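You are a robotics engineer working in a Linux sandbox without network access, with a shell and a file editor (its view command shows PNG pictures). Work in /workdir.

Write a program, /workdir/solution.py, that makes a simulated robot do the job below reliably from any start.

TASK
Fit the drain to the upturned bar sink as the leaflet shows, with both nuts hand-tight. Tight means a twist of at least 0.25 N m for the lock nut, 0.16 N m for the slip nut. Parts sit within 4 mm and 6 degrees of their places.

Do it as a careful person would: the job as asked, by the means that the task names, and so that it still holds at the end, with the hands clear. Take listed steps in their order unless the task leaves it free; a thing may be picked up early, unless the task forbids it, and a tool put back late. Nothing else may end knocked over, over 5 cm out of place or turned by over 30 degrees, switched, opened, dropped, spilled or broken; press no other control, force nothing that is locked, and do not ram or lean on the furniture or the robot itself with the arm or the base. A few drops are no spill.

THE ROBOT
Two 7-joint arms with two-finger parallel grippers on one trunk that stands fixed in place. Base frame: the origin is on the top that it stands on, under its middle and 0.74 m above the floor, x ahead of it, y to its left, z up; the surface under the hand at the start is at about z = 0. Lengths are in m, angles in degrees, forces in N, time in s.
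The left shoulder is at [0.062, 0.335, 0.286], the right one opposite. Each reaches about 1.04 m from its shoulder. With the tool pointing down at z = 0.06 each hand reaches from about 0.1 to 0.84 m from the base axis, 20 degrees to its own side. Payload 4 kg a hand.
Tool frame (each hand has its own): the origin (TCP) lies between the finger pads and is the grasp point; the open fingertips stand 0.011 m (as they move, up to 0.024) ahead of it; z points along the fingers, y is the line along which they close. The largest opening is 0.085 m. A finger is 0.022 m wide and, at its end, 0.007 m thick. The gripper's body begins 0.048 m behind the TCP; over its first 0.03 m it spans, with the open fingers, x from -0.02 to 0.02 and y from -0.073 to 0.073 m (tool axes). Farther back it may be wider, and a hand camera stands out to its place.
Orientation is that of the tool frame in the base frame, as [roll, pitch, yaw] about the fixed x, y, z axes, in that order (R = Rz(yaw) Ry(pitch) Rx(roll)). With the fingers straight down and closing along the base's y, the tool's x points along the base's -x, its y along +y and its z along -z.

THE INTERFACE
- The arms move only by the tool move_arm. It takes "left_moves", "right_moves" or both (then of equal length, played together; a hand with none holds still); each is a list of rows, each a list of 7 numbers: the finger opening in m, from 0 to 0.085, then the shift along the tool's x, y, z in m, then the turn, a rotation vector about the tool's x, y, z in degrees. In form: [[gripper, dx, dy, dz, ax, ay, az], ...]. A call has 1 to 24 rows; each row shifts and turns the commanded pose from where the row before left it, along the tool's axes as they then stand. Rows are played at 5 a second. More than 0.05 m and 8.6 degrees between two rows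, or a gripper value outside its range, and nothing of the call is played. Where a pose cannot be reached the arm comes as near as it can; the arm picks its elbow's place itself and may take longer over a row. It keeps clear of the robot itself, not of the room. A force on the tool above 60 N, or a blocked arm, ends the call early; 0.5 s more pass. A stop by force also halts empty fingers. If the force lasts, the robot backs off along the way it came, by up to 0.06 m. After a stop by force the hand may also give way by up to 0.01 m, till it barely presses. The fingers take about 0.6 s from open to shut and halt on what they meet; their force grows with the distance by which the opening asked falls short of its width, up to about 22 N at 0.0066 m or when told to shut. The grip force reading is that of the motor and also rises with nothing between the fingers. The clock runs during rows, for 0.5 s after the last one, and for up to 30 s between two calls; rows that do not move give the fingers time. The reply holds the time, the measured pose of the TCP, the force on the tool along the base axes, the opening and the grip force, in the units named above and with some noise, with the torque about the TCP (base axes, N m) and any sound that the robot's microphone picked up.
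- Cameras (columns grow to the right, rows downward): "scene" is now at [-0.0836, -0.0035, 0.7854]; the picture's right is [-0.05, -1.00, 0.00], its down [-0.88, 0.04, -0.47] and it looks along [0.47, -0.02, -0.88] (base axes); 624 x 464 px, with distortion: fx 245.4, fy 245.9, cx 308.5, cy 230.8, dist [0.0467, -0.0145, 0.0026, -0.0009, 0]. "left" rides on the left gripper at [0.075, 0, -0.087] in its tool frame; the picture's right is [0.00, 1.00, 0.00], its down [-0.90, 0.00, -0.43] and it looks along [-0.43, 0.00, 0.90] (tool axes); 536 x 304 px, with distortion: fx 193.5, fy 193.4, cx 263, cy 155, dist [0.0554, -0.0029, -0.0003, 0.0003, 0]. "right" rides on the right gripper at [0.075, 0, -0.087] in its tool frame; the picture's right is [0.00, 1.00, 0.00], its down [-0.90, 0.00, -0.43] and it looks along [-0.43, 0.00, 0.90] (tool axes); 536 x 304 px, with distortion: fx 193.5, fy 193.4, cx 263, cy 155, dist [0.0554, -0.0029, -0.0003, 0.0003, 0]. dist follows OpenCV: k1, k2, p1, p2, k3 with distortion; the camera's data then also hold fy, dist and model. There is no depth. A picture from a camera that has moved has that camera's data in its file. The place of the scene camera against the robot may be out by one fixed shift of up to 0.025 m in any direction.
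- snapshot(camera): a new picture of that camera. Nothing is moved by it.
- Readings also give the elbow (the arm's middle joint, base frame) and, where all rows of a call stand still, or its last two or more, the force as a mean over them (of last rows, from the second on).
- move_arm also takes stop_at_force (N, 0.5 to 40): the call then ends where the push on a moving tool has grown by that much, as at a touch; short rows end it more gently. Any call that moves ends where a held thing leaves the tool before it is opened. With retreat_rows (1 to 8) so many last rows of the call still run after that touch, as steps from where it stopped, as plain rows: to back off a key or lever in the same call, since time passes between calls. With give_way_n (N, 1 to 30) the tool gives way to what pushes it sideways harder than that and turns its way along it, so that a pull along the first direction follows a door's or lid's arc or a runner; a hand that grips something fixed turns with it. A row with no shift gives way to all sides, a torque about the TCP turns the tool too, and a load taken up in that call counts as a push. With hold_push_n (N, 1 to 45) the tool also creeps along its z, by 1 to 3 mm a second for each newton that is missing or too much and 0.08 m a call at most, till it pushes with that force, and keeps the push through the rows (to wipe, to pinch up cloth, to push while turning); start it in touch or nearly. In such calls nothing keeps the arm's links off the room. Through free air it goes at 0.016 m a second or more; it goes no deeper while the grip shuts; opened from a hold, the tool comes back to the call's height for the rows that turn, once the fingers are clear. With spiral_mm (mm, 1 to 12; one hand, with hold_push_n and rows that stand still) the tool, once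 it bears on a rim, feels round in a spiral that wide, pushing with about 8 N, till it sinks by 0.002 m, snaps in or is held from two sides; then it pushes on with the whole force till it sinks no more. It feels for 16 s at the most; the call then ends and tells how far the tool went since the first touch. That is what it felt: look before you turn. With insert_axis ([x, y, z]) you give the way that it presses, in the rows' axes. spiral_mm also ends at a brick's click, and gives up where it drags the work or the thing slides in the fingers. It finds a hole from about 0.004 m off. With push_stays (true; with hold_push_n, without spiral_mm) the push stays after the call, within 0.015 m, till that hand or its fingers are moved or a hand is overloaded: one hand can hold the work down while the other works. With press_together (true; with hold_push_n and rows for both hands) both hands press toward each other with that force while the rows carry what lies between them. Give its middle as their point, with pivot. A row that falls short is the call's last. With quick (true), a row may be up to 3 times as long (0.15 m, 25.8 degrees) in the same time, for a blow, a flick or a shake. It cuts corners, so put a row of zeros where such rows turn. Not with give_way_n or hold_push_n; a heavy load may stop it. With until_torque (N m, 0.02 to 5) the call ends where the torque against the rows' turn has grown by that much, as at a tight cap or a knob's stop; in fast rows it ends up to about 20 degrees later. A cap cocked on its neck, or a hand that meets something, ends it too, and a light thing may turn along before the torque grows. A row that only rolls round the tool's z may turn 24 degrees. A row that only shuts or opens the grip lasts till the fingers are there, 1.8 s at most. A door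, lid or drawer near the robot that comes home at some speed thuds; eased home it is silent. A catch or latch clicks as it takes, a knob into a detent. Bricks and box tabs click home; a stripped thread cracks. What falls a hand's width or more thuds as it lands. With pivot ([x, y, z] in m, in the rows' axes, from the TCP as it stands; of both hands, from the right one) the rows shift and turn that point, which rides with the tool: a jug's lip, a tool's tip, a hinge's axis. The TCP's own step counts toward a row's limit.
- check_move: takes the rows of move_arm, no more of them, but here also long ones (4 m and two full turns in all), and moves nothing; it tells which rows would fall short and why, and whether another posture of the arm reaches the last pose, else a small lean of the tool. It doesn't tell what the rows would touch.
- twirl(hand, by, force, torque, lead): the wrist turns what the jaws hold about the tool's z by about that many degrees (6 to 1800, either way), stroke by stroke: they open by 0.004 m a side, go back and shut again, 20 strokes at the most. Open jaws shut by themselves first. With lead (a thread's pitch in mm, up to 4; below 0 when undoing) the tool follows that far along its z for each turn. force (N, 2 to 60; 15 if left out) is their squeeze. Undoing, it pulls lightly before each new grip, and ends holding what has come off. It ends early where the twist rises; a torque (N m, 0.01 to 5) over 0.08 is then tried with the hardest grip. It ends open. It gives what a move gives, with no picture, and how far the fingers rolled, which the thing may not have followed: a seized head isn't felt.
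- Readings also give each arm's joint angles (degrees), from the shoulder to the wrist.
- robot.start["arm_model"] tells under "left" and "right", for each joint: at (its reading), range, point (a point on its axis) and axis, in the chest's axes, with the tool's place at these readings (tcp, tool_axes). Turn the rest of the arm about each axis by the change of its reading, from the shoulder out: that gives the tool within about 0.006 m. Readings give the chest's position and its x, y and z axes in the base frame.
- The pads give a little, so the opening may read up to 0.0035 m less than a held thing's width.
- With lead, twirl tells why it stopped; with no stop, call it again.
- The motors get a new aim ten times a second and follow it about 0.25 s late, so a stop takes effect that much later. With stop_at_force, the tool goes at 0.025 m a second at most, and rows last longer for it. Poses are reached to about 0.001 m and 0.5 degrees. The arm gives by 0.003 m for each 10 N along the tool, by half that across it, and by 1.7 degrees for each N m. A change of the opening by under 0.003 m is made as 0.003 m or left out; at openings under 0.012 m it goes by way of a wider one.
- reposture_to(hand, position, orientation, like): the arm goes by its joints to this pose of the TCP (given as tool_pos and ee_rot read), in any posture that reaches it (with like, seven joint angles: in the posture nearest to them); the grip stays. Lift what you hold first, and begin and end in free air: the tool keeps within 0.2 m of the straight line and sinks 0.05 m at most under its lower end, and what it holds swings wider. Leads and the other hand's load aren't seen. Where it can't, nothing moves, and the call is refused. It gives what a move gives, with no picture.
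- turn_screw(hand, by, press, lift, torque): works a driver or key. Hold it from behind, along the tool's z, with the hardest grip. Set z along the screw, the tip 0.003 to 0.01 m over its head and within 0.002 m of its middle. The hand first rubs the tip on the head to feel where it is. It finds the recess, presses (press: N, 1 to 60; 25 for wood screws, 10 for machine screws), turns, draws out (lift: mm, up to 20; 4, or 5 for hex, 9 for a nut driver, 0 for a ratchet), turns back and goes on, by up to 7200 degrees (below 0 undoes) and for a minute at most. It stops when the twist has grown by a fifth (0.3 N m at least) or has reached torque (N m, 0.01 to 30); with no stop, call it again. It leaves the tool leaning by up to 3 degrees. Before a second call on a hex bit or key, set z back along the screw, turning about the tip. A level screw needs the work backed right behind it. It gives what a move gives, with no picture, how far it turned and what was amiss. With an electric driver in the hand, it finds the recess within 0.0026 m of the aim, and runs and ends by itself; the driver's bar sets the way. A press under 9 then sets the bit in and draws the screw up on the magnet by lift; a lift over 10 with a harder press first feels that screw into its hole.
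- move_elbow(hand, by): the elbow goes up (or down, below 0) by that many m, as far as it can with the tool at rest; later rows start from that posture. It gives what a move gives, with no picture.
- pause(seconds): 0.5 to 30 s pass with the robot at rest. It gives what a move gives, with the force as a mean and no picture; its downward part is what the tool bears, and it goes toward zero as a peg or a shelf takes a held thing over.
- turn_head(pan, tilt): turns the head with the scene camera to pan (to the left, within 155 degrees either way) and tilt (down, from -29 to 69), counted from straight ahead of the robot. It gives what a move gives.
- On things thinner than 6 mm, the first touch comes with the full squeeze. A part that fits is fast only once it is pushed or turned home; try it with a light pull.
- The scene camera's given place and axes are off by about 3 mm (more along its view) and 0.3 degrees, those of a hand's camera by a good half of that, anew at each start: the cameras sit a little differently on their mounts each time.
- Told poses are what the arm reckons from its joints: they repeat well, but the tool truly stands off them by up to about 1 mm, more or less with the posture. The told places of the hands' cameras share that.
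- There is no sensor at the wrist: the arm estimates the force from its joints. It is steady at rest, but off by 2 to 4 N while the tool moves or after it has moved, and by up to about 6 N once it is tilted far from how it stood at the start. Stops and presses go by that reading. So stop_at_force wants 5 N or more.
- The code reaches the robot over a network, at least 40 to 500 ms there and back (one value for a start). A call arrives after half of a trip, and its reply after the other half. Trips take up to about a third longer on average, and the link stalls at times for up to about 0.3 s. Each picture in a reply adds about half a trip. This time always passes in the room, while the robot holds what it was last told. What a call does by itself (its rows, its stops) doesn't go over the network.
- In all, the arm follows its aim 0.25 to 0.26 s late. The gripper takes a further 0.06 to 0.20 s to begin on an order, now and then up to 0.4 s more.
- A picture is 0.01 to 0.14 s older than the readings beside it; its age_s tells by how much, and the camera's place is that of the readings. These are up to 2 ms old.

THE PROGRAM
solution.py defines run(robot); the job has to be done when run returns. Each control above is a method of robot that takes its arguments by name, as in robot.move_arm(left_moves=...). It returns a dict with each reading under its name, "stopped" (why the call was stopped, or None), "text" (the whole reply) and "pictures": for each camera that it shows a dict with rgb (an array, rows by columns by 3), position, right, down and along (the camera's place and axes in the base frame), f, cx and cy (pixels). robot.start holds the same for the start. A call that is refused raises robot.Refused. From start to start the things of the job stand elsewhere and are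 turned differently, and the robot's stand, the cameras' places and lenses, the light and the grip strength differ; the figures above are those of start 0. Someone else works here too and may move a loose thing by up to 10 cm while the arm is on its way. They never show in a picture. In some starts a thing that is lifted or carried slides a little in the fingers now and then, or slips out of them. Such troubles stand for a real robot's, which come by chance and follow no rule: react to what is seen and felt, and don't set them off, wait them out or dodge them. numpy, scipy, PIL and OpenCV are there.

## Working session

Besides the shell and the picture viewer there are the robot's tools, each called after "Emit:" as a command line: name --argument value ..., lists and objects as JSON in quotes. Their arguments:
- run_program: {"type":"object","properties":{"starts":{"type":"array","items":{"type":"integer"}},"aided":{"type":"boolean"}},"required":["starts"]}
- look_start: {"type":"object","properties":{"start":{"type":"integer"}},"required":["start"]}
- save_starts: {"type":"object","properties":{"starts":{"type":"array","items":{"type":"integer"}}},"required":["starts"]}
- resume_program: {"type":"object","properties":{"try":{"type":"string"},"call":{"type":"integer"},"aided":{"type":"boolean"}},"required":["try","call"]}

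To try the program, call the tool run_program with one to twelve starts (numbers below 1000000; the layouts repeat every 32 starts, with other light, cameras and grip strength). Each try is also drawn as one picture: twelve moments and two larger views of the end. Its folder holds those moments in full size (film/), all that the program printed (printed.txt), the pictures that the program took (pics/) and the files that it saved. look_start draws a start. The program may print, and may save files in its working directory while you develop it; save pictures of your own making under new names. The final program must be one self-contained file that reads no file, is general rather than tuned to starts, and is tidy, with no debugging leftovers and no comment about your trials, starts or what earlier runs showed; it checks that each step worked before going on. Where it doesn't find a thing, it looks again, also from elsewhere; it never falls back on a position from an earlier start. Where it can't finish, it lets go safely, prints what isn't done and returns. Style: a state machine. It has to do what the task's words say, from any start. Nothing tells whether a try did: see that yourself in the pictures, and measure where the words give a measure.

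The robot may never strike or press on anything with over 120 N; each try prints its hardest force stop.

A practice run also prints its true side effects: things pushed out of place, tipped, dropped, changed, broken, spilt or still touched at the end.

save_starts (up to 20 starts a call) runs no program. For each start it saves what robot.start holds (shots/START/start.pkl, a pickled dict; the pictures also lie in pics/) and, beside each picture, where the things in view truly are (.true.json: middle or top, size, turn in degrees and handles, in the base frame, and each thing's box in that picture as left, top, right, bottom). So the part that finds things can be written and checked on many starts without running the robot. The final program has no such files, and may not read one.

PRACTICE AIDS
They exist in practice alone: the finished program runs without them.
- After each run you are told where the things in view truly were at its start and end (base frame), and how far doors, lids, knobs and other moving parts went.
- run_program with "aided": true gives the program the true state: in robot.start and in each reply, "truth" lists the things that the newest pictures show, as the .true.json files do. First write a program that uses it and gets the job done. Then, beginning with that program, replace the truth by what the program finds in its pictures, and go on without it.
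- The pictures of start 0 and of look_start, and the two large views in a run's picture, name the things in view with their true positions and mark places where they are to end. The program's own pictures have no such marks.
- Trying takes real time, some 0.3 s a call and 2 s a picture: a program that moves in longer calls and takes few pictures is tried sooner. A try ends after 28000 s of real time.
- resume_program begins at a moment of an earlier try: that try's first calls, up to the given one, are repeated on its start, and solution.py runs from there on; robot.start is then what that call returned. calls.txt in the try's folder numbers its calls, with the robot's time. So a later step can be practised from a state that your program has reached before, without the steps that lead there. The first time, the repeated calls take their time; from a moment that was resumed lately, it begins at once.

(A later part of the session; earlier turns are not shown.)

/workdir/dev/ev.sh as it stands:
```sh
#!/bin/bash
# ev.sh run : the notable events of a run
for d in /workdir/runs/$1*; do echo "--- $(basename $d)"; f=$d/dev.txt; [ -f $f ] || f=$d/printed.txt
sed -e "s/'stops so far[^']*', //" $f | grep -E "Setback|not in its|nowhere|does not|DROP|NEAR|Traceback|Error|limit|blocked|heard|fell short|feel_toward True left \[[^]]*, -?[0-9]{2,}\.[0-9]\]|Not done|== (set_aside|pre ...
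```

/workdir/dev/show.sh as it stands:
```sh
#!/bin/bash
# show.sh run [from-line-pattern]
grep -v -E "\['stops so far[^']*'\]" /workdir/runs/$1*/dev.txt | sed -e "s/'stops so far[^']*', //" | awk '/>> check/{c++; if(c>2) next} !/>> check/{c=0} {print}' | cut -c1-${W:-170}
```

```bash
cd /workdir && cat src/e_arm.py
```

```text
# ---------------------------------------------------------------------------- the arms

UPPER_ARM, FOREARM, WRIST = 0.421, 0.314, 0.3095
# Balls that cover the hand behind its palm, with its camera: x, y, z and radius.
HAND_BALLS = np.array([(0.083, -0.01, -0.10, 0.026), (0.083, 0.01, -0.10, 0.026),
                       (0.06, -0.025, -0.16, 0.03), (0.06, 0.025, -0.16, 0.03),
                       (-0.035, 0, -0.103, 0.028), (0, 0, -0.11, 0.04), (0, 0, -0.16, 0.045),
                       (0, 0, -0.21, 0.045), (0, 0, -0.26, 0.045), (0, 0, -0.31, 0.05)])
SNUG, ROOMY = 0.003, 0.018      # least gap to other things at a grasp, and on the way
STANDOFF = 0.075                # from the last look at a part to the grasp


def backed(pose, by):
    return pose.moved(-by * pose.axis)


class Setback(Exception):
    """A step did not work; the job has to look how things stand and try again."""


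class NoWay(Setback):
    """A hand cannot get to where it is needed. Nothing was moved."""


class Link:
    """The robot's controls and its latest readings."""

    def __init__(self, robot):
        self.robot = robot
        self.readings = robot.start

    def call(self, control, **arguments):
        try:
            reply = getattr(self.robot, control)(**arguments)
        except self.robot.Refused as refusal:
            raise Setback(f"{control} was refused: {refusal}") from refusal
        if "left_tool_pos" in reply:
            self.readings = reply
        return reply


class Arm:
    def __init__(self, link, name):
        self.link, self.name = link, name
        self.sense = 1 if name == "right" else -1       # of the first and the last joint
        start = link.readings
        self.shoulder = np.add(start["chest position"], start["arm_model"][name]["point"][1])
        self.shoulder[:2] = start["arm_model"][name]["point"][0][:2]
        self.room = self.other = None
        self.aim = self.pose            # the commanded pose, which the rows build on
        self.jaws = WIDEST
        self.mount = np.zeros(6)
        self.calibrated = False
        self.load = self.held = None    # the part in the jaws, and its pose in the tool frame
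        self.gripped = 0.0              # the opening at which the jaws closed on it

    def reading(self, name):
        return self.link.readings[f"{self.name}_{name}"]

    @property
    def pose(self):
        axes = Rotation.from_euler("xyz", self.reading("ee_rot"), degrees=True).as_matrix()
        return Pose(np.array(self.reading("tool_pos"), float), axes)

    @property
    def opening(self):
        return self.reading("opening")

    @property
    def joints(self):
        return np.array(self.reading("joint angles"), float)

    @property
    def slant(self):
        """The lean of the tool at which the held part stands upright."""
        return np.degrees(np.arctan2(self.held.axis[0], -self.held.axis[2]))

    def picture(self):
        data = self.link.call("snapshot", camera=self.name)["pictures"][self.name]
        return Picture(data, self.mount, self.pose, self.opening)

    def links(self):
        """Cylinders that cover this arm as it stands."""
        pose, elbow = self.pose, np.array(self.reading("elbow"))
        wrist = pose.p - WRIST * pose.axis
        return [rod(self.shoulder, elbow, 0.05), rod(elbow, wrist, 0.05),
                rod(wrist, pose.outward([0.03, 0, -0.06]), 0.075)]

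    # ---- planning

    def elbows(self, wrists):
        """Where the elbow is for each place of the wrist, when it is kept high."""
        reach = wrists - self.shoulder
        span = length(reach)
        cosine = (UPPER_ARM ** 2 + span ** 2 - FOREARM ** 2) / (2 * UPPER_ARM * span)
        rise = (np.arcsin(reach[..., 2] / span) + np.arccos(np.clip(cosine, -1, 1)))[..., None]
        return self.shoulder + UPPER_ARM * (np.cos(rise) * unit(reach * [1, 1, 0]) + np.sin(rise) * UP)

    def balls(self, poses, opening=None):
        """Middles and radii of balls that cover the hand, its load and the forearm at each pose."""
        corners = gripper_blocks(self.jaws_width() if opening is None else opening)
        if self.load:
            corners += [self.held.outward(circle(r, z)) for r, z, _ in self.load.profile[1::2]]
        balls = np.vstack([np.pad(np.vstack(corners), ((0, 0), (0, 1))), HAND_BALLS])
        p, R = np.array([pose.p for pose in poses]), np.array([pose.R for pose in poses])
        wrist = p - WRIST * R[:, :, 2]
        elbow = self.elbows(wrist)
        points = np.concatenate([p[:, None] + np.einsum("nij,kj->nki", R, balls[:, :3]),
                                 np.stack([elbow, (elbow + wrist) / 2], axis=1)], axis=1)
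        return points, np.append(balls[:, 3], [0.05, 0.05])

    def closes_in(self, poses):
        """Whether a path comes close to the other arm, and closer than at its start."""
        points, radii = self.balls([self.aim] + poses)
        gaps = np.min([cylinder_gap(points, *link) - radii for link in self.other.links()], axis=(0, 2))
        return gaps.min() < min(gaps[0] - 0.005, SNUG)

    def burden(self, poses, margin, opening=None, without=None, alone=False, passing=False):
        """A cost for each tool pose: infinite out of reach or within margin of something.

        The part named by without is no obstacle; with alone, the other arm will make way.
        With a roomy margin, the hand must also keep out of all that is not known to be free."""
        p, R = np.array([pose.p for pose in poses]), np.array([pose.R for pose in poses])
        wrist = p - WRIST * R[:, :, 2]
        reach, elbow = wrist - self.shoulder, self.elbows(wrist)
        span = length(reach)
        bend = np.degrees(np.arccos(np.clip(np.sum(unit(wrist - elbow) * R[:, :, 2], axis=1), -1, 1)))
        twist = np.abs(wrap(bearing(R[:, :, 1].T) + 90 - bearing(reach.T))) * (not passing)

        points, radii = self.balls(poses, opening)
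        other = [(self.other.shoulder, UP, 0.3, 0.05)] if alone else self.other.links()
        gaps = np.min(self.room.gaps(points, without, other) - radii, axis=-1)
        over_table = np.min(points[..., 2] - radii, axis=1) + Room.SINKAGE
        to_edge = np.min(self.room.inside(points) - radii, axis=1)
        to_unknown = self.room.unknown(points, radii)
        doubt = excess(0.04 - to_edge, 0.02) + excess(0.035 - to_unknown, 0.02).sum(axis=0)

        cost = (excess(0.30 - span, 0.025) + excess(span - 0.65, 0.04) + excess(bend - 95, 12)
                + excess(35 - bend, 7) + excess(twist - 80, 35) + excess(0.03 - gaps, 0.012).sum(axis=0)
                + doubt * (5 if passing else 1))
        fits = ((span > 0.258) & (span < 0.718) & (bend < 113) & (twist < 150)
                & (np.abs(bearing(reach.T)) < 165) & (gaps.min(axis=0) > margin) & (over_table > margin)
                & (to_unknown.min(axis=0) > margin - 0.008))
        return np.where(fits, cost, np.inf)

    def jaws_width(self):
        return self.opening if self.load else self.jaws

    def polar(self, pose):
        """A pose as the wrist's bearing and distance from the shoulder, height, twist and lean."""
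        reach = pose.p - WRIST * pose.axis - self.shoulder
        return np.array([bearing(reach), length(reach[:2]), pose.p[2],
                         wrap(pose.yaw - bearing(reach)), pose.lean])

    def from_polar(self, around, out, z, twist, lean):
        R = attitude(around + twist, lean)
        p = self.shoulder + out * heading(around) + WRIST * R[:, 2]
        return Pose(np.array([p[0], p[1], z]), R)

    def sweep(self, first, last, lowest):
        """Poses between two polar poses. Those out of reach sink, but not below lowest."""
        swing = min(7, 3 / max(first[1], last[1]))
        count = 1 + int(np.max(np.abs(last - first) / (swing, 0.03, 0.04, 15, 10)))
        steps = np.linspace(first, last, count + 1)[1:]
        _, out, z, _, lean = steps.T
        ceiling = (self.shoulder[2] + np.sqrt(np.maximum(0.7 ** 2 - out ** 2, 0))
                   - WRIST * np.cos(np.radians(lean)))
        steps[:, 2] = np.minimum(z, np.maximum(ceiling, lowest))
        return [self.from_polar(*step) for step in steps]

    def routes(self, goal):
        """Ways to the goal, best first: up, round the shoulder, and down."""
        first, last = self.polar(self.aim), self.polar(goal)
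        wound = self.sense * self.joints[6]
        first[3] = wound + wrap(first[3] - wound)
        high = max(first[2], last[2], 0.37)
        found = []
        for start, end, out in itertools.product(
                {min(first[2] + rise, high) for rise in (0, 0.05, 0.11, 0.2, 1)},
                {min(last[2] + rise, high) for rise in (0, 0.08, 1)}, (None, 0.19, 0.3, 0.42)):
            if out and min(start, end) < high:
                continue
            stops = [np.array([*first[:2], start, *first[3:]]), np.array([*last[:2], end, *last[3:]])]
            if out:
                stops[1:1] = [np.array([stop[0], out, high, stop[3], 0]) for stop in stops]
            up = self.sweep(first, stops[0], first[2]) if start > first[2] else []
            across = [pose for a, b in zip(stops, stops[1:])
                      for pose in self.sweep(a, b, min(first[2], last[2]))]
            route = up + across + (self.sweep(stops[-1], last, last[2]) if end > last[2] else [])
            cost = self.crossing_cost(route[:-1], goal)
            if min(pose.p[2] for pose in across) > high - 0.001 and not (out or self.closes_in(route)):
                cost = min(cost, 1000)      # above everything on the table: the last resort
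            travel = sum(length(b.p - a.p) for a, b in zip([self.aim] + route, route))
            found.append((cost + 2 * travel, route[:-1] + [goal]))
        return [route for cost, route in sorted(found, key=rating) if np.isfinite(cost)]

    def crossing_cost(self, poses, goal):
        """The cost of passing these poses; straight above the ends a snug gap will do."""
        if not poses:
            return 0.0
        at_ends = [min(length((pose.p - end.p)[:2]) + end.apart(pose)[1] / 200
                       for end in (self.aim, goal)) < 0.02 for pose in poses]
        cost = self.burden(poses, np.where(at_ends, -0.001, ROOMY), passing=True)
        cost = np.where(at_ends & np.isfinite(cost), 0, cost)
        return cost.max() / 2 + cost.sum() / 5

    # ---- moving

    def rows(self, poses):
        steps = [b.seen_from(a) for a, b in zip([self.aim] + poses, poses)]
        return [[float(v) for v in (self.jaws, *step.p,
                                    *Rotation.from_matrix(step.R).as_rotvec(degrees=True))]
                for step in steps]

    def can_follow(self, poses):
        poses = poses[::-1][::-(-len(poses) // 24)][::-1]
        try:
            reply = self.link.call("check_move", **{f"{self.name}_moves": self.rows(poses)})
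        except Setback:
            return False
        return "would fall short" not in reply["text"]

    def follow(self, poses, step=0.035, swing=8.0, **guards):
        """Play a path. Gives why it was stopped, if it was."""
        aims = []
        for a, b in zip([self.aim] + poses, poses):
            count = int(np.max(np.divide(a.apart(b), (step, swing)))) + 1
            aims += [a.toward(b, (k + 1) / count) for k in range(count)]
        for k in range(0, len(aims), 24):
            batch = aims[k:k + 24]
            reply = self.link.call("move_arm", **{f"{self.name}_moves": self.rows(batch)}, **guards)
            far, angle = self.pose.apart(batch[-1])
            self.aim = self.pose if reply["stopped"] or far > 0.002 or angle > 1.5 else batch[-1]
            self.check_hold(reply)
            if reply["stopped"] or far > 0.012 or angle > 6:
                return reply["stopped"] or "the arm fell short"
        return None

    def go(self, poses, **pace):
        stopped = self.follow(poses, **pace)
        if stopped:
            raise Setback(f"the {self.name} arm was stopped: {stopped}")

    def settle(self, goal):
        """Go straight to a nearby pose and take out what is left of the error."""
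        self.go([goal, goal], step=0.015, swing=5)
        far, angle = self.pose.apart(goal)
        if far > 0.0008 or angle > 0.8:
            self.aim = self.pose
            self.go([goal, goal])

    def route_to(self, goal, then=()):
        """A route that the arm can follow, and the poses after it; None if there is none."""
        return next((route for route in self.routes(goal)[:3]
                     if self.can_follow(route + list(then))), None)

    def travel(self, goals, onward=lambda goal: (), opening=None):
        """Go to the first of these poses that can be got to, and be gone on from."""
        self.jaws = opening or self.jaws
        for goal in goals:
            route = self.route_to(goal, onward(goal))
            if route:
                for k in range(0, len(route), 9):
                    self.go(route[k:k + 9], step=0.03 if self.load else 0.045)
                    self.straighten()
                self.go([goal])
                return goal
        raise NoWay(f"the {self.name} hand has no way to where it is needed")

    def straighten(self):
        """Bring a strayed elbow back up, so that the arm stands as it was planned."""
        wrist = self.aim.outward(-WRIST * UP)
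        around, upper = bearing(wrist - self.shoulder), self.elbows(wrist) - self.shoulder
        regular = [self.sense * around, np.degrees(np.arctan2(upper @ heading(around), upper[2])), 0]
        for _ in range(int((abs(self.joints[2]) + 15) // 35)):
            like = self.joints
            like[:3] += min(1, 35 / (abs(like[2]) + 1)) * (regular - like[:3])
            try:
                reply = self.link.call(
                    "reposture_to", hand=self.name, position=self.aim.p.tolist(), like=like.tolist(),
                    orientation=Rotation.from_matrix(self.aim.R).as_euler("xyz", degrees=True).tolist())
            except Setback:
                return
            if reply["stopped"]:
                self.aim = self.pose
            self.check_hold(reply)

    def feel_toward(self, goal, force=8.0, step=0.005):
        """Go slowly toward a pose. Tells whether something was touched on the way."""
        stopped = self.follow([goal], step=step, stop_at_force=force)
        if stopped and "force" not in stopped:
            raise Setback(f"the {self.name} arm was stopped: {stopped}")
        return bool(stopped)

    def rise(self, by):
        self.go([self.aim.moved(max(by, 0) * UP)], step=0.02)

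    def withdraw(self):
        """Leave a low spot: upward, or backward if the robot's own body is above."""
        if self.can_follow([self.aim.moved(z * UP) for z in (0.03, 0.07, 0.12)]):
            self.rise(0.04)
        else:
            self.go([self.aim.moved(0.005 * UP), backed(self.aim, STANDOFF)], step=0.02)

    def set_jaws(self, opening):
        self.jaws = min(opening, WIDEST)
        self.follow([self.aim])

    def grasp(self, part, pose):
        """Shut the jaws on a part that has this pose."""
        self.set_jaws(0.0)
        if not -0.004 < self.opening - span(part, pose) < 0.0025:
            raise Setback(f"the jaws did not close on the {part.name}")
        held = pose.seen_from(self.pose)
        middle = held.outward(part.height / 2 * UP)
        middle[1] = np.sign(middle[1]) * WALL if pinched(part, pose) else 0.0
        axis = unit(held.axis * [1, 0, 1])
        self.held = Pose(middle - part.height / 2 * axis, frame_along(axis))
        self.load, self.gripped = part, self.opening
        self.room.lifted.add(part)

    def release(self, opening):
        self.load = None
        self.set_jaws(opening)

    def twirl(self, by, torque):
        """Screw a nut on from above. Gives how far the fingers rolled and if the twist rose."""
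        before = self.joints[6]
        reply = self.link.call("twirl", hand=self.name, by=by, torque=torque, lead=1000 * PITCH)
        self.aim, self.jaws = self.pose, max(self.opening, 0.072)
        wound = self.sense * (self.joints[6] - before)
        self.go([Pose(self.aim.p, self.aim.R @ turn(share * wound * UP)) for share in (0.3, 0.6, 1)])
        if reply["stopped"] and "twist" not in reply["stopped"]:
            raise Setback(f"the nut could not be turned: {reply['stopped']}")
        return reply["fingers rolled"], bool(reply["stopped"])

    def stroke(self, arc, width, torque):
        """Shut the jaws and swing along an arc. Gives the angle swung and if the twist rose."""
        self.set_jaws(0.0)
        if abs(self.opening - width) > 0.008:
            raise Setback("the jaws did not close on the nut")
        stopped = self.follow(arc[1:], until_torque=torque)
        if stopped and "torque" not in stopped and "twist" not in stopped:
            raise Setback(f"the nut could not be turned: {stopped}")
        if abs(self.opening - width) > 0.008:
            raise Setback("the jaws slid off the nut")
        return abs(wrap(self.pose.yaw - arc[0].yaw)), bool(stopped)

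    def check_hold(self, reply):
        if self.load and ("left the tool" in (reply["stopped"] or "") or self.opening < 0.5 * self.gripped):
            part, self.load = self.load, None
            self.room.last_seen[part] = self.pose.outward(self.held.p)
            raise Setback(f"the {part.name} slipped out of the jaws")
```

Emit:
run_program --starts '[40,43,45,47,33,34]' --aided true

```text
start 40: the program ran to its end; ended at 873 s after 441 calls; force stops 0; side effects: none; picture: runs/048_start40/film.png
truly, at the start (base frame, m): rubber gasket middle [0.154, 0.144, 0.02], turned -70.0 degrees; friction ring middle [0.2, 0.016, 0.019], turned -70.0 degrees; lock shell middle [0.314, -0.555, 0.021], turned -70.0 degrees; tailpiece washer middle [0.159, -0.463, 0.006], turned 154.0 degrees; flanged tailpiece middle [0.172, -0.644, 0.038], turned 57.0 degrees; lock nut middle [0.153, -0.342, 0.005], turned 7.0 degrees; slip nut middle [0.33, -0.715, 0.008], turned 91.0 degrees; drain leaflet middle [0.638, 0.056, 0.133], turned -90.0 degrees; bar sink middle [0.36, -0.23, 0.097], turned -90.0 degrees
truly, at the end (base frame, m): rubber gasket middle [0.359, -0.231, 0.129], turned -75.0 degrees; friction ring middle [0.358, -0.232, 0.131], turned -82.0 degrees; lock shell middle [0.359, -0.232, 0.153], turned -72.0 degrees; tailpiece washer middle [0.359, -0.232, 0.196], turned 169.0 degrees; flanged tailpiece middle [0.359, -0.232, 0.233], turned 75.0 degrees; lock nut middle [0.359, -0.232, 0.178], turned -14.0 degrees; slip nut middle [0.359, -0.232, 0.193], turned 76.0 degrees; drain leaflet middle [0.638, 0.056, 0.133], turned -90.0 degrees
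The drain is fitted and both nuts are tight.

start 43: the program ran to its end; ended at 763 s after 444 calls; force stops 0; side effects: none; picture: runs/048_start43/film.png
truly, at the start (base frame, m): rubber gasket middle [0.26, 0.39, 0.02], turned -66.0 degrees; friction ring middle [0.316, 0.266, 0.019], turned -66.0 degrees; lock shell middle [0.218, -0.338, 0.021], turned -124.0 degrees; tailpiece washer middle [0.385, -0.449, 0.006], turned -138.0 degrees; flanged tailpiece middle [0.481, -0.332, 0.038], turned 0.0 degrees; lock nut middle [0.559, -0.237, 0.005], turned 72.0 degrees; slip nut middle [0.375, -0.249, 0.008], turned 56.0 degrees; bar sink middle [0.36, -0.03, 0.097], turned -90.0 degrees
truly, at the end (base frame, m): rubber gasket middle [0.359, -0.031, 0.129], turned -66.0 degrees; friction ring middle [0.359, -0.031, 0.131], turned -71.0 degrees; lock shell middle [0.36, -0.031, 0.153], turned -131.0 degrees; flanged tailpiece middle [0.36, -0.031, 0.233], turned -7.0 degrees; lock nut middle [0.36, -0.031, 0.178], turned 94.0 degrees; slip nut middle [0.36, -0.031, 0.193], turned 54.0 degrees; drain leaflet middle [0.601, 0.365, 0.133], turned -82.0 degrees; seal rest middle [0.288, 0.328, 0.009], turned -66.0 degrees
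The drain is fitted and both nuts are tight.

start 45: the program ran to its end; ended at 755 s after 428 calls; force stops 0; side effects: none; picture: runs/048_start45/film.png
truly, at the start (base frame, m): rubber gasket middle [0.421, 0.376, 0.02], turned -95.0 degrees; friction ring middle [0.408, 0.24, 0.019], turned -95.0 degrees; lock shell middle [0.297, -0.276, 0.021], turned -75.0 degrees; tailpiece washer middle [0.39, -0.53, 0.006], turned -53.0 degrees; flanged tailpiece middle [0.146, -0.225, 0.038], turned 103.0 degrees; lock nut middle [0.448, -0.413, 0.005], turned 114.0 degrees; slip nut middle [0.257, -0.409, 0.008], turned 103.0 degrees; bar sink middle [0.36, -0.03, 0.097], turned -90.0 degrees; sink clip carton middle [0.68, -0.51, 0.04], turned -97.0 degrees
truly, at the end (base frame, m): rubber gasket middle [0.357, -0.028, 0.129], turned -158.0 degrees; friction ring middle [0.359, -0.027, 0.131], turned -103.0 degrees; lock shell middle [0.358, -0.028, 0.153], turned -78.0 degrees; flanged tailpiece middle [0.357, -0.028, 0.233], turned 102.0 degrees; lock nut middle [0.358, -0.028, 0.178], turned 106.0 degrees; slip nut middle [0.358, -0.028, 0.193], turned 107.0 degrees; drain leaflet middle [0.655, 0.314, 0.133], turned -85.0 degrees; seal rest middle [0.415, 0.308, 0.009], turned -95.0 degrees
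The drain is fitted and both nuts are tight.

start 47: the program ran to its end; ended at 1108 s after 528 calls; force stops 0; side effects: none; picture: runs/048_start47/film.png
truly, at the start (base frame, m): rubber gasket middle [0.212, 0.26, 0.02], turned -96.0 degrees; friction ring middle [0.198, 0.125, 0.019], turned -96.0 degrees; lock shell middle [0.2, -0.434, 0.021], turned 124.0 degrees; tailpiece washer middle [0.352, -0.325, 0.006], turned 8.0 degrees; flanged tailpiece middle [0.436, -0.354, 0.038], turned -169.0 degrees; lock nut middle [0.382, -0.489, 0.005], turned 90.0 degrees; slip nut middle [0.291, -0.571, 0.008], turned -104.0 degrees; bar sink middle [0.31, -0.13, 0.097], turned -90.0 degrees; drain leaflet middle [0.611, 0.133, 0.133], turned -83.0 degrees; sink clip carton middle [0.63, -0.61, 0.04], turned -97.0 degrees
truly, at the end (base frame, m): rubber gasket middle [0.311, -0.132, 0.129], turned -103.0 degrees; friction ring middle [0.312, -0.131, 0.131], turned -100.0 degrees; lock shell middle [0.312, -0.132, 0.153], turned 120.0 degrees; tailpiece washer middle [0.313, -0.131, 0.196], turned 12.0 degrees; flanged tailpiece middle [0.312, -0.131, 0.233], turned -168.0 degrees; lock nut middle [0.312, -0.132, 0.178], turned 59.0 degrees; slip nut middle [0.312, -0.132, 0.193], turned -99.0 degrees; seal rest middle [0.205, 0.193, 0.009], turned -96.0 degrees
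Setback: the slip nut slipped out of the jaws.
The drain is fitted and both nuts are tight.

start 33: the program ran to its end; ended at 733 s after 431 calls; force stops 0; side effects: none; picture: runs/048_start33/film.png
truly, at the start (base frame, m): rubber gasket middle [0.301, 0.352, 0.02], turned -66.0 degrees; friction ring middle [0.356, 0.228, 0.019], turned -66.0 degrees; lock shell middle [0.411, -0.294, 0.021], turned -179.0 degrees; tailpiece washer middle [0.202, -0.464, 0.006], turned -105.0 degrees; flanged tailpiece middle [0.147, -0.325, 0.038], turned 84.0 degrees; lock nut middle [0.535, -0.333, 0.005], turned -54.0 degrees; slip nut middle [0.226, -0.254, 0.008], turned 29.0 degrees; bar sink middle [0.36, -0.03, 0.097], turned -90.0 degrees; drain leaflet middle [0.653, 0.256, 0.133], turned -93.0 degrees
truly, at the end (base frame, m): rubber gasket middle [0.358, -0.029, 0.129], turned -69.0 degrees; friction ring middle [0.358, -0.029, 0.131], turned -72.0 degrees; lock shell middle [0.359, -0.029, 0.153], turned 176.0 degrees; flanged tailpiece middle [0.359, -0.029, 0.233], turned 81.0 degrees; lock nut middle [0.359, -0.029, 0.178], turned -74.0 degrees; slip nut middle [0.359, -0.029, 0.193], turned 28.0 degrees; drain leaflet middle [0.653, 0.256, 0.133], turned -93.0 degrees; seal rest middle [0.328, 0.29, 0.009], turned -66.0 degrees
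The drain is fitted and both nuts are tight.

start 34: the program ran to its end; ended at 852 s after 499 calls; force stops 0; side effects: none; picture: runs/048_start34/film.png
truly, at the start (base frame, m): rubber gasket middle [0.258, 0.357, 0.02], turned -86.0 degrees; friction ring middle [0.268, 0.221, 0.019], turned -86.0 degrees; lock shell middle [0.049, -0.149, 0.021], turned 179.0 degrees; tailpiece washer middle [0.466, -0.374, 0.006], turned -70.0 degrees; flanged tailpiece middle [0.278, -0.488, 0.038], turned 59.0 degrees; lock nut middle [0.446, -0.503, 0.005], turned 171.0 degrees; slip nut middle [0.281, -0.26, 0.008], turned 101.0 degrees; bar sink middle [0.36, -0.03, 0.097], turned -90.0 degrees
truly, at the end (base frame, m): rubber gasket middle [0.356, -0.029, 0.129], turned -82.0 degrees; friction ring middle [0.357, -0.028, 0.131], turned -84.0 degrees; lock shell middle [0.357, -0.029, 0.153], turned 174.0 degrees; flanged tailpiece middle [0.357, -0.029, 0.233], turned 58.0 degrees; lock nut middle [0.357, -0.029, 0.178], turned 155.0 degrees; slip nut middle [0.357, -0.029, 0.193], turned -36.0 degrees; drain leaflet middle [0.583, 0.368, 0.133], turned -86.0 degrees; seal rest middle [0.263, 0.289, 0.009], turned -86.0 degrees
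Setback: the slip nut slipped out of the jaws.
The slip nut is not in its place.
The drain is fitted and both nuts are tight.
```

```bash
cd /workdir && dev/ev.sh 048; ls runs/048_start40; cat runs/048_start34/calls.txt | tail -5
```

```text
--- 048_start33
--- 048_start34
Setback: the slip nut slipped out of the jaws.
== set_aside [slip nut] call 345 t=587
The slip nut is not in its place.
--- 048_start40
== set_aside [lock nut] call 163 t=281
--- 048_start43
--- 048_start45
--- 048_start47
    409 right feel_toward True left [-0.5, 0.4, -52.3] F [-0.3, 2.3, -0.4] foot 0.2568
    414 right feel_toward True left [-0.2, -1.1, -51.8] F [-0.2, 1.1, 0.0] foot 0.2562
Setback: the slip nut slipped out of the jaws.
calls.txt
dev.txt
film
film.png
log.pkl
pics
printed.txt
solution.py
495 843.4 s move_arm
496 845.4 s reposture_to
497 849.1 s move_arm
498 851.0 s reposture_to
499 851.8 s move_arm
```

View /workdir/runs/048_start34/film.png

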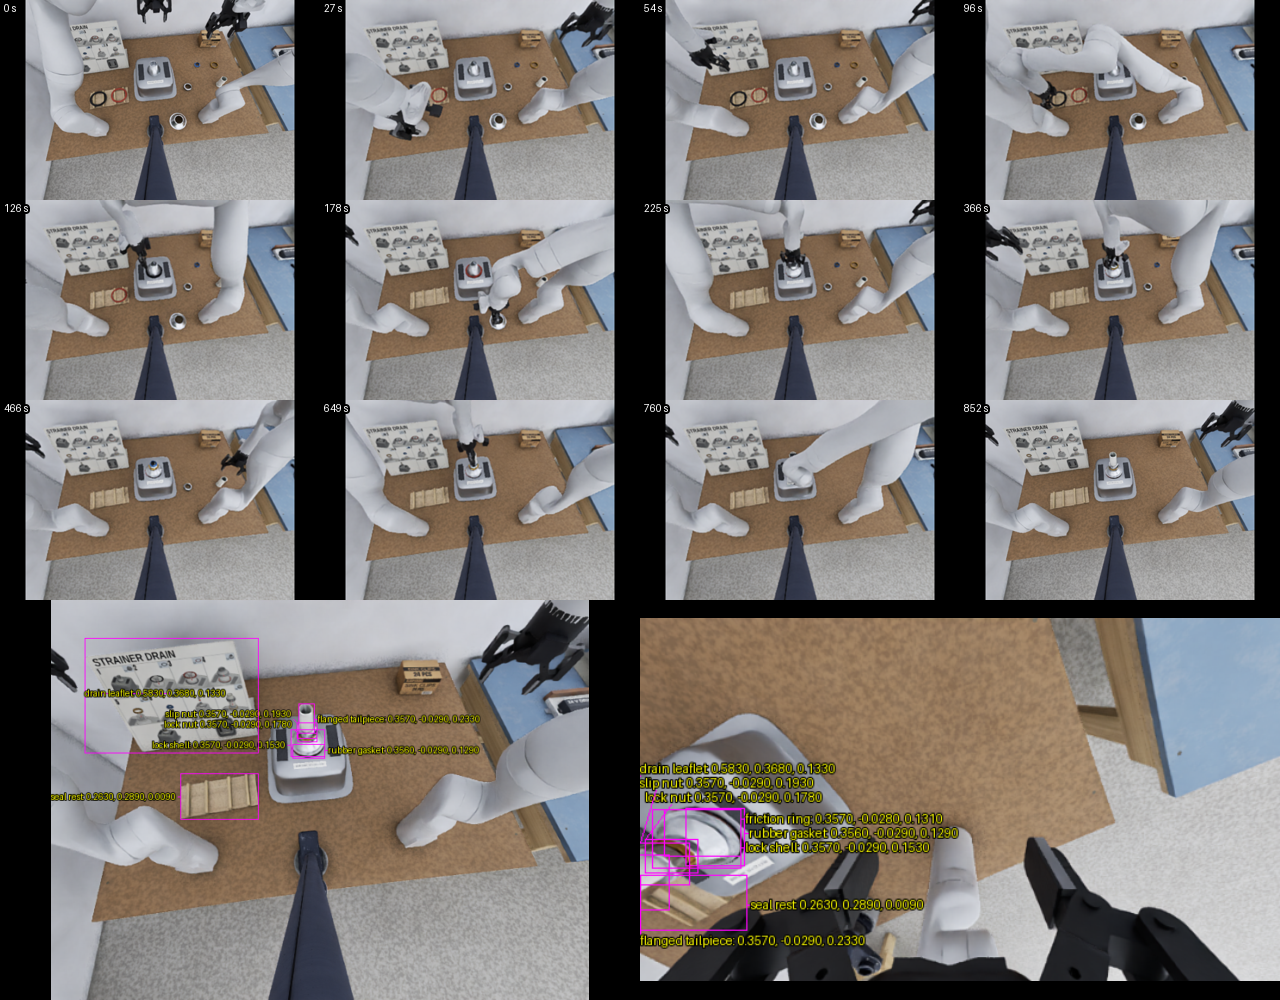

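```bash
cd /workdir && W=190 dev/show.sh 048_start47 | awk '/== pick \[slip nut\]/{f=1} f' | head -90
```

```text
== pick [slip nut] call 384 t=861
    388 right travel [ 0.3   -0.581  0.098] yaw -45 lean -8 q [-39, 28, 10, 115, -6, 45, 8]
    389 again 0.91 at [290.4, -570.9, -0.0] tilt 0 err [-0.6, 0.1, -0.5] (true tilt 0)
    392 right feel_toward False left [-0.2, -0.2, -0.3] F [-0.3, 1.4, 1.4]
    395 again 0.83 at [290.2, -570.7, -0.0] tilt 0 err [-0.8, 0.3, -0.5] (true tilt 0)
    396 right grasp opening 0.0574 force 29.5 held [0.9, 0.0, 23.7] slant -8
== place [slip nut] call 398 t=878
    402 right travel [ 0.312 -0.134  0.32 ] yaw -45 lean -8 q [19, 4, -12, 101, -7, 77, -74]
    403 fit_held SLIDE [0.5, 0.3, 4.8] 3.0  at [309.1, -131.3, 290.5] tilt 3 err [-0.2, -0.1, 0.0] (true tilt 3)
    403 locate_sink True [310.5, -131.8] yaw 89.9 err [0.5, -0.8]
    406 fit_held kept at [310.4, -130.9, 296.3] tilt 0 err [-0.6, 0.0, -0.2] (true tilt 0)
    406 locate_sink True [310.6, -132.0] yaw 89.9 err [0.6, -1.0]
     >> 409 move_arm ['stopped in row 11 (right hand): the force on the tool changed by as much as was asked; the commanded pose now ']
    409 right feel_toward True left [-0.5, 0.4, -52.3] F [-0.3, 2.3, -0.4] foot 0.2568
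    411 fit_held kept at [310.6, -132.7, 286.4] tilt 1 err [0.6, -0.6, 0.9] (true tilt 11)
    411 locate_sink True [310.7, -132.1] yaw 89.9 err [0.7, -1.1]
     >> 414 move_arm ['stopped in row 10 (right hand): the force on the tool changed by as much as was asked; the commanded pose now ']
    414 right feel_toward True left [-0.2, -1.1, -51.8] F [-0.2, 1.1, 0.0] foot 0.2562
    416 fit_held kept at [310.5, -132.6, 286.4] tilt 0 err [-0.4, -0.6, 0.9] (true tilt 12)
    416 locate_sink True [310.5, -131.9] yaw 89.9 err [0.5, -0.9]
     >> 419 move_arm ['stopped in row 6 (right hand): the held thing left the tool; the commanded pose is now the measured one']
Setback: the slip nut slipped out of the jaws.
== recover [slip nut] call 419 t=905
== check [slip nut] call 421 t=908
    424 right travel [ 0.341 -0.162  0.297] yaw -45 lean -12 q [14, 7, -8, 102, -10, 76, -64]
    425 locate_sink True [310.7, -131.9] yaw 89.9 err [0.7, -0.9]
    425 fit_seated slip nut [0.0, 0.0, 0.0] tilt 0 true [0.31, -0.131, 0.199] [0.192, 0.207] tilt 0 yaw -98.0
== tighten_slip_nut [slip nut] call 425 t=910
    428 right travel [ 0.384 -0.205  0.311] yaw -45 lean -12 q [8, 10, -4, 96, -10, 80, -56]
    429 locate_sink True [311.3, -132.0] yaw 89.7 err [1.3, -1.0]
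    436 right travel [ 0.262 -0.119  0.257] yaw 165 lean -45 q [87, 7, -5, 129, 47, 69, 44]
    438 right feel_toward False left [0.3, 0.2, 0.2] F [0.7, -1.2, 2.4]
     >> 441 move_arm ['stopped in row 12 (right hand): the torque grew by the amount asked; the commanded pose is now the measured on']
    441 right stroke 90 True opening 0.0574 Mz 0.27 F [-2.4, 3.3, 2.8] q [9, 96, 26]
    446 right stroke 90 False opening 0.0574 Mz 0.19 F [-7.6, 5.2, 2.4] q [9, 96, 27]
    452 right stroke 90 False opening 0.0574 Mz 0.43 F [-6.5, 2.6, 1.5] q [9, 96, 26]
    458 right stroke 90 False opening 0.0574 Mz 0.14 F [-6.6, 2.5, 0.2] q [10, 96, 26]
     >> 463 move_arm ['stopped in row 12 (right hand): the torque grew by the amount asked; the commanded pose is now the measured on']
    463 right stroke 87 True opening 0.0574 Mz 0.3 F [-2.2, 1.2, 0.4] q [11, 94, 26]
    469 right stroke 90 False opening 0.0566 Mz 0.23 F [-8.4, -0.6, 2.8] q [10, 96, 26]
     >> 474 move_arm ['stopped in row 11 (right hand): the torque grew by the amount asked; the commanded pose is now the measured on']
    474 right stroke 78 True opening 0.0566 Mz 0.07 F [-0.7, 1.2, 1.6] q [16, 91, 28]
    480 right stroke 90 False opening 0.0581 Mz 0.02 F [-7.2, -0.3, 2.6] q [10, 95, 25]
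    485 right stroke 90 False opening 0.0581 Mz 0.26 F [-9.0, 3.1, 1.0] q [10, 95, 25]
    490 right stroke 90 False opening 0.0581 Mz 0.17 F [-6.8, 2.5, 0.9] q [10, 95, 25]
    495 right stroke 90 False opening 0.0581 Mz 0.36 F [-8.4, 6.7, 1.0] q [10, 95, 25]
    501 right stroke 90 False opening 0.0581 Mz 0.25 F [-7.4, 3.6, 0.7] q [10, 95, 25]
     >> 506 move_arm ['stopped in row 3 (right hand): the torque grew by the amount asked; the commanded pose is now the measured one']
    506 right stroke 17 True opening 0.0581 Mz 0.1 F [0.0, -0.8, 1.4] q [46, 65, 37]
     >> 511 move_arm ['stopped in row 3 (right hand): the torque grew by the amount asked; the commanded pose is now the measured one']
    511 right stroke 8 True opening 0.0574 Mz 0.17 F [2.0, 0.5, 2.9] q [52, 61, 38]
     >> 516 move_arm ['stopped in row 3 (right hand): the torque grew by the amount asked; the commanded pose is now the measured one']
    516 right stroke 11 True opening 0.0578 Mz -0.07 F [2.4, 2.2, 3.3] q [50, 63, 37]
== finish [] call 518 t=1084
    528 right travel [ 0.06 -0.74  0.38] yaw -90 lean 0 q [-86, 13, 6, 78, -1, 89, 2]
The drain is fitted and both nuts are tight.
```

```bash
cd /workdir && W=190 dev/show.sh 048_start34 | awk '/== pick \[slip nut\]/{f=1} f' | head -70; echo; W=190 dev/show.sh 048_start40 | awk '/== find \[lock nut\]/{f=1} f' | head -40
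```

```text
== pick [slip nut] call 292 t=497
    299 right travel [ 0.06 -0.66  0.38] yaw -90 lean 0 q [-77, 2, 14, 91, 0, 87, 1]
    306 left travel [ 0.28  -0.26   0.098] yaw 15 lean -0 q [67, 54, -7, 59, 6, 66, -88]
    307 again 0.89 at [280.0, -260.0, -0.0] tilt 0 err [-1.0, 0.0, -0.5] (true tilt 0)
    310 left feel_toward False left [0.1, 0.5, 0.5] F [0.2, -0.1, -0.2]
    312 again 0.75 at [280.3, -259.9, -0.0] tilt 0 err [-0.7, 0.1, -0.5] (true tilt 0)
    313 left grasp opening 0.0580 force 37.8 held [0.3, 0.0, 22.7] slant -0
== place [slip nut] call 315 t=532
     >> 317 move_arm ['heard: thud', 'stopped in row 7 (left hand): the held thing left the tool; the commanded pose is now the measured one']
Setback: the slip nut slipped out of the jaws.
== recover [slip nut] call 317 t=534
== find [slip nut] call 318 t=535
    321 left travel [ 0.337 -0.233  0.175] yaw 15 lean 0 q [61, 50, -6, 54, 5, 76, -81]
    322 best_match slip nut e3 0.77 at [291.7, -292.8, 21.6] tilt 8 err [9.6, 8.6, 21.0] (true tilt 180)
== fetch [slip nut] call 322 t=538
== pick [slip nut] call 322 t=538
    326 left travel [ 0.297 -0.288  0.121] yaw -60 lean 1 q [63, 58, -11, 48, 6, 73, -11]
    327 again -0.02 at [291.7, -293.7, 21.6] tilt 8 err [9.6, 7.7, 21.0] (true tilt 180)
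    327 best_match slip nut W e3 0.80 at [282.2, -300.6, 15.0] tilt 180 err [-0.8, 1.4, -0.5] (true tilt 180)
== pick [slip nut] call 327 t=553
    336 left travel [ 0.215 -0.262  0.059] yaw -30 lean 60 q [97, 58, -4, 102, 99, 58, -156]
    337 again 0.66 at [282.0, -300.7, 15.0] tilt 180 err [-1.0, 1.3, -0.5] (true tilt 180)
    337 best_match slip nut W e3 0.67 at [282.2, -300.8, 15.0] tilt 180 err [-0.8, 1.2, -0.5] (true tilt 180)
    339 left feel_toward False left [-0.3, -1.4, 0.2] F [-2.1, 0.2, 0.4]
    342 again 0.66 at [282.9, -301.5, 15.0] tilt 180 err [-0.1, 0.5, -0.5] (true tilt 180)
    343 left grasp opening 0.0580 force 37.3 held [0.9, 0.0, 14.4] slant -120
== set_aside [slip nut] call 345 t=587
    351 left travel [ 0.228 -0.353  0.084] yaw 30 lean -57 q [48, 75, -20, 44, -39, 72, -69]
    352 left feel_toward False left [0.5, 0.0, 0.5] F [-0.6, 1.1, -2.9] foot 0.0339
== check [slip nut] call 354 t=604
    358 left travel [0.411 0.002 0.288] yaw 30 lean -22 q [26, 32, -9, 71, -15, 88, -62]
    359 locate_sink True [358.9, -29.1] yaw 89.9 err [-0.1, -0.1]
    359 fit_seated slip nut None true [0.226, -0.34, 0.008] [0.0, 0.015] tilt 0 yaw -45.0
    359 best_match slip nut e3 0.50 at [384.1, -1.1, 170.6] tilt 63 err [160.6, 345.1, 166.0] (true tilt 0)
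The slip nut is not in its place.
    359 fit_seated tailpiece [0.0, 0.0, 0.0] tilt 0 true [0.36, -0.03, 0.233] [0.195, 0.271] tilt 0 yaw 58.0
== find [slip nut] call 359 t=610
    363 left travel [ 0.218 -0.331  0.179] yaw -90 lean 25 q [64, 42, -18, 76, 9, 39, 10]
    364 best_match slip nut e3 0.96 at [225.3, -339.1, -0.0] tilt 0 err [-0.7, 0.9, -0.5] (true tilt 0)
== fetch [slip nut] call 364 t=625
== pick [slip nut] call 364 t=625
    367 left travel [ 0.225 -0.326  0.098] yaw -90 lean 8 q [69, 56, -14, 58, 11, 60, 9]
    368 again 0.86 at [225.2, -339.8, -0.0] tilt 0 err [-0.8, 0.2, -0.5] (true tilt 0)
    370 left feel_toward False left [0.2, -0.1, 0.1] F [-0.6, -1.7, 0.5]
    372 again 0.76 at [225.0, -340.3, 0.0] tilt 0 err [-1.0, -0.3, -0.5] (true tilt 0)
    373 left grasp opening 0.0580 force 37.7 held [-1.1, 0.0, 24.6] slant 8
== place [slip nut] call 375 t=636
    379 left travel [ 0.359 -0.027  0.321] yaw -90 lean 8 q [32, 18, -20, 83, 1, 73, 39]
    380 fit_held kept at [359.0, -28.9, 296.6] tilt 0 err [0.0, 0.2, 0.1] (true tilt 0)
    380 locate_sink True [359.1, -29.4] yaw 89.8 err [0.1, -0.4]
    383 left feel_toward False left [-0.3, 0.1, -0.4] F [-0.1, 0.2, -1.1] foot 0.2072
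== check [slip nut] call 385 t=652
    388 left travel [ 0.359 -0.072  0.297] yaw -90 lean -12 q [50, 36, -15, 60, 14, 95, 27]
    389 locate_sink True [358.5, -29.3] yaw 90.0 err [-0.5, -0.3]
    389 fit_seated slip nut [0.0, 0.0, 0.0] tilt 0 true [0.359, -0.029, 0.199] [0.192, 0.207] tilt 0 yaw -45.0
== tighten_slip_nut [slip nut] call 389 t=654
    395 left travel [0.346 0.495 0.38 ] yaw 30 lean 0 q [-30, 2, 1, 91, 0, 87, 0]
    401 right travel [ 0.393 -0.159  0.29 ] yaw -75 lean -22 q [6, 11, -4, 102, -22, 71, -77]
    402 locate_sink True [358.7, -29.2] yaw 90.0 err [-0.3, -0.2]
    409 right travel [ 0.308 -0.029  0.257] yaw -180 lean -45 q [80, 11, -4, 124, 58, 57, 56]
    412 right feel_toward False left [-0.1, -0.5, -0.2] F [0.7, -0.9, 0.5]
    415 right stroke 90 False opening 0.0580 Mz -0.04 F [-3.4, -1.8, -0.5] q [15, 104, 34]
    421 right stroke 90 False opening 0.0580 Mz 0.27 F [-3.0, 2.9, -0.7] q [15, 104, 34]
     >> 427 move_arm ['stopped in row 12 (right hand): the torque grew by the amount asked; the commanded pose is now the measured on']
    427 right stroke 85 True opening 0.0580 Mz 0.07 F [-0.6, -0.3, 0.8] q [18, 101, 36]
    433 right stroke 90 False opening 0.0577 Mz -0.05 F [-6.8, -4.0, 1.3] q [15, 104, 34]
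    439 right stroke 90 False opening 0.0573 Mz 0.12 F [-4.2, -3.5, -0.2] q [15, 104, 34]
     >> 445 move_arm ['stopped in row 12 (right hand): the torque grew by the amount asked; the commanded pose is now the measured on']
    445 right stroke 85 True opening 0.0573 Mz 0.1 F [-0.9, -0.6, -0.4] q [18, 101, 36]
    451 right stroke 90 False opening 0.0573 Mz 0.03 F [-4.3, -4.4, 1.0] q [15, 104, 34]

== find [lock nut] call 134 t=227
    140 right travel [ 0.06 -0.74  0.38] yaw -90 lean 0 q [-85, 13, 6, 78, -1, 89, 2]
    145 left travel [ 0.197 -0.319  0.175] yaw 30 lean 0 q [79, 56, 3, 40, -3, 84, -107]
    146 best_match lock nut e3 0.88 at [153.0, -343.1, 0.0] tilt 0 err [0.0, -1.1, -0.5] (true tilt 0)
== fetch [lock nut] call 146 t=251
== pick [lock nut] call 146 t=251
    150 left travel [0.277 0.205 0.38 ] yaw -30 lean 0 q [32, -9, 2, 101, 0, 87, 0]
    154 right travel [ 0.181 -0.391  0.081] yaw -60 lean -40 q [-57, 37, -13, 130, -4, 52, -13]
    155 again 0.87 at [152.1, -342.9, -0.0] tilt 0 err [-0.9, -0.9, -0.5] (true tilt 0)
    157 right feel_toward False left [-0.5, -0.3, -0.4] F [1.4, 0.3, 2.6]
    160 again 0.82 at [151.4, -342.2, -0.0] tilt 0 err [-1.6, -0.2, -0.5] (true tilt 0)
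    161 right grasp opening 0.0580 force 23.1 held [10.3, 0.0, 21.6] slant -40
     >> check  m and 0.0 degrees; no clear posture reaches the last pose from here; it does with the tool turned by [-5.0, -12.0, -7.0] degrees about the base axes)
== set_aside [lock nut] call 163 t=281
    166 right travel [ 0.291 -0.48   0.065] yaw -60 lean -40 q [-52, 48, -12, 103, -3, 68, -17]
    167 right feel_toward False left [0.8, -0.6, 0.5] F [2.9, 1.9, 0.7] foot 0.0005
== find [lock nut] call 169 t=291
    172 right travel [ 0.312 -0.518  0.175] yaw -60 lean 0 q [-47, 12, -12, 121, 3, 48, -27]
    173 best_match lock nut e3 0.90 at [286.5, -475.9, 0.0] tilt 0 err [0.5, -1.9, -0.5] (true tilt 0)
== fetch [lock nut] call 173 t=294
== pick [lock nut] call 173 t=294
    176 right travel [ 0.303 -0.492  0.096] yaw -45 lean -16 q [-46, 30, -14, 118, 5, 49, -15]
    177 again 0.91 at [285.6, -474.6, 0.0] tilt 0 err [-0.4, -0.6, -0.5] (true tilt 0)
    180 right feel_toward False left [-0.5, 0.6, 0.4] F [1.8, 1.5, 0.5]
    183 again 0.85 at [285.0, -474.5, -0.0] tilt 0 err [-1.0, -0.5, -0.5] (true tilt 0)
    184 right grasp opening 0.0577 force 23.5 held [4.4, 0.0, 22.8] slant -16
== place [lock nut] call 186 t=313
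    191 right travel [ 0.361 -0.233  0.241] yaw -45 lean -16 q [-1, 13, -8, 107, -11, 70, -47]
    192 fit_held kept at [359.2, -231.1, 217.7] tilt 0 err [0.2, -0.1, 0.2] (true tilt 0)
    192 locate_sink True [359.1, -231.1] yaw 89.9 err [-0.9, -1.1]
     >> 194 move_arm ['stopped in row 8 (right hand): the force on the tool changed by as much as was asked; the commanded pose now l']
    194 right feel_toward True left [-0.5, -0.4, -3.1] F [1.9, 0.6, -0.9] foot 0.1821
== check [lock nut] call 196 t=329
    199 right travel [ 0.389 -0.261  0.288] yaw -45 lean -12 q [-2, 11, -6, 99, -8, 78, -47]
    200 locate_sink True [359.0, -231.7] yaw 89.9 err [-1.0, -1.7]
    200 fit_seated lock nut [0.0, 0.0, 0.0] tilt 0 true [0.36, -0.23, 0.187] [0.183, 0.192] tilt 0 yaw 9.0
== tighten_lock_nut [lock nut] call 200 t=332
    203 right travel [ 0.359 -0.232  0.245] yaw 15 lean 0 q [3, 6, -16, 113, 2, 62, -5]
    204 locate_sink True [359.3, -232.0] yaw 90.0 err [-0.7, -2.0]
    207 right feel_toward False left [0.1, -0.2, 0.1] F [1.5, 1.6, 0.7]
```

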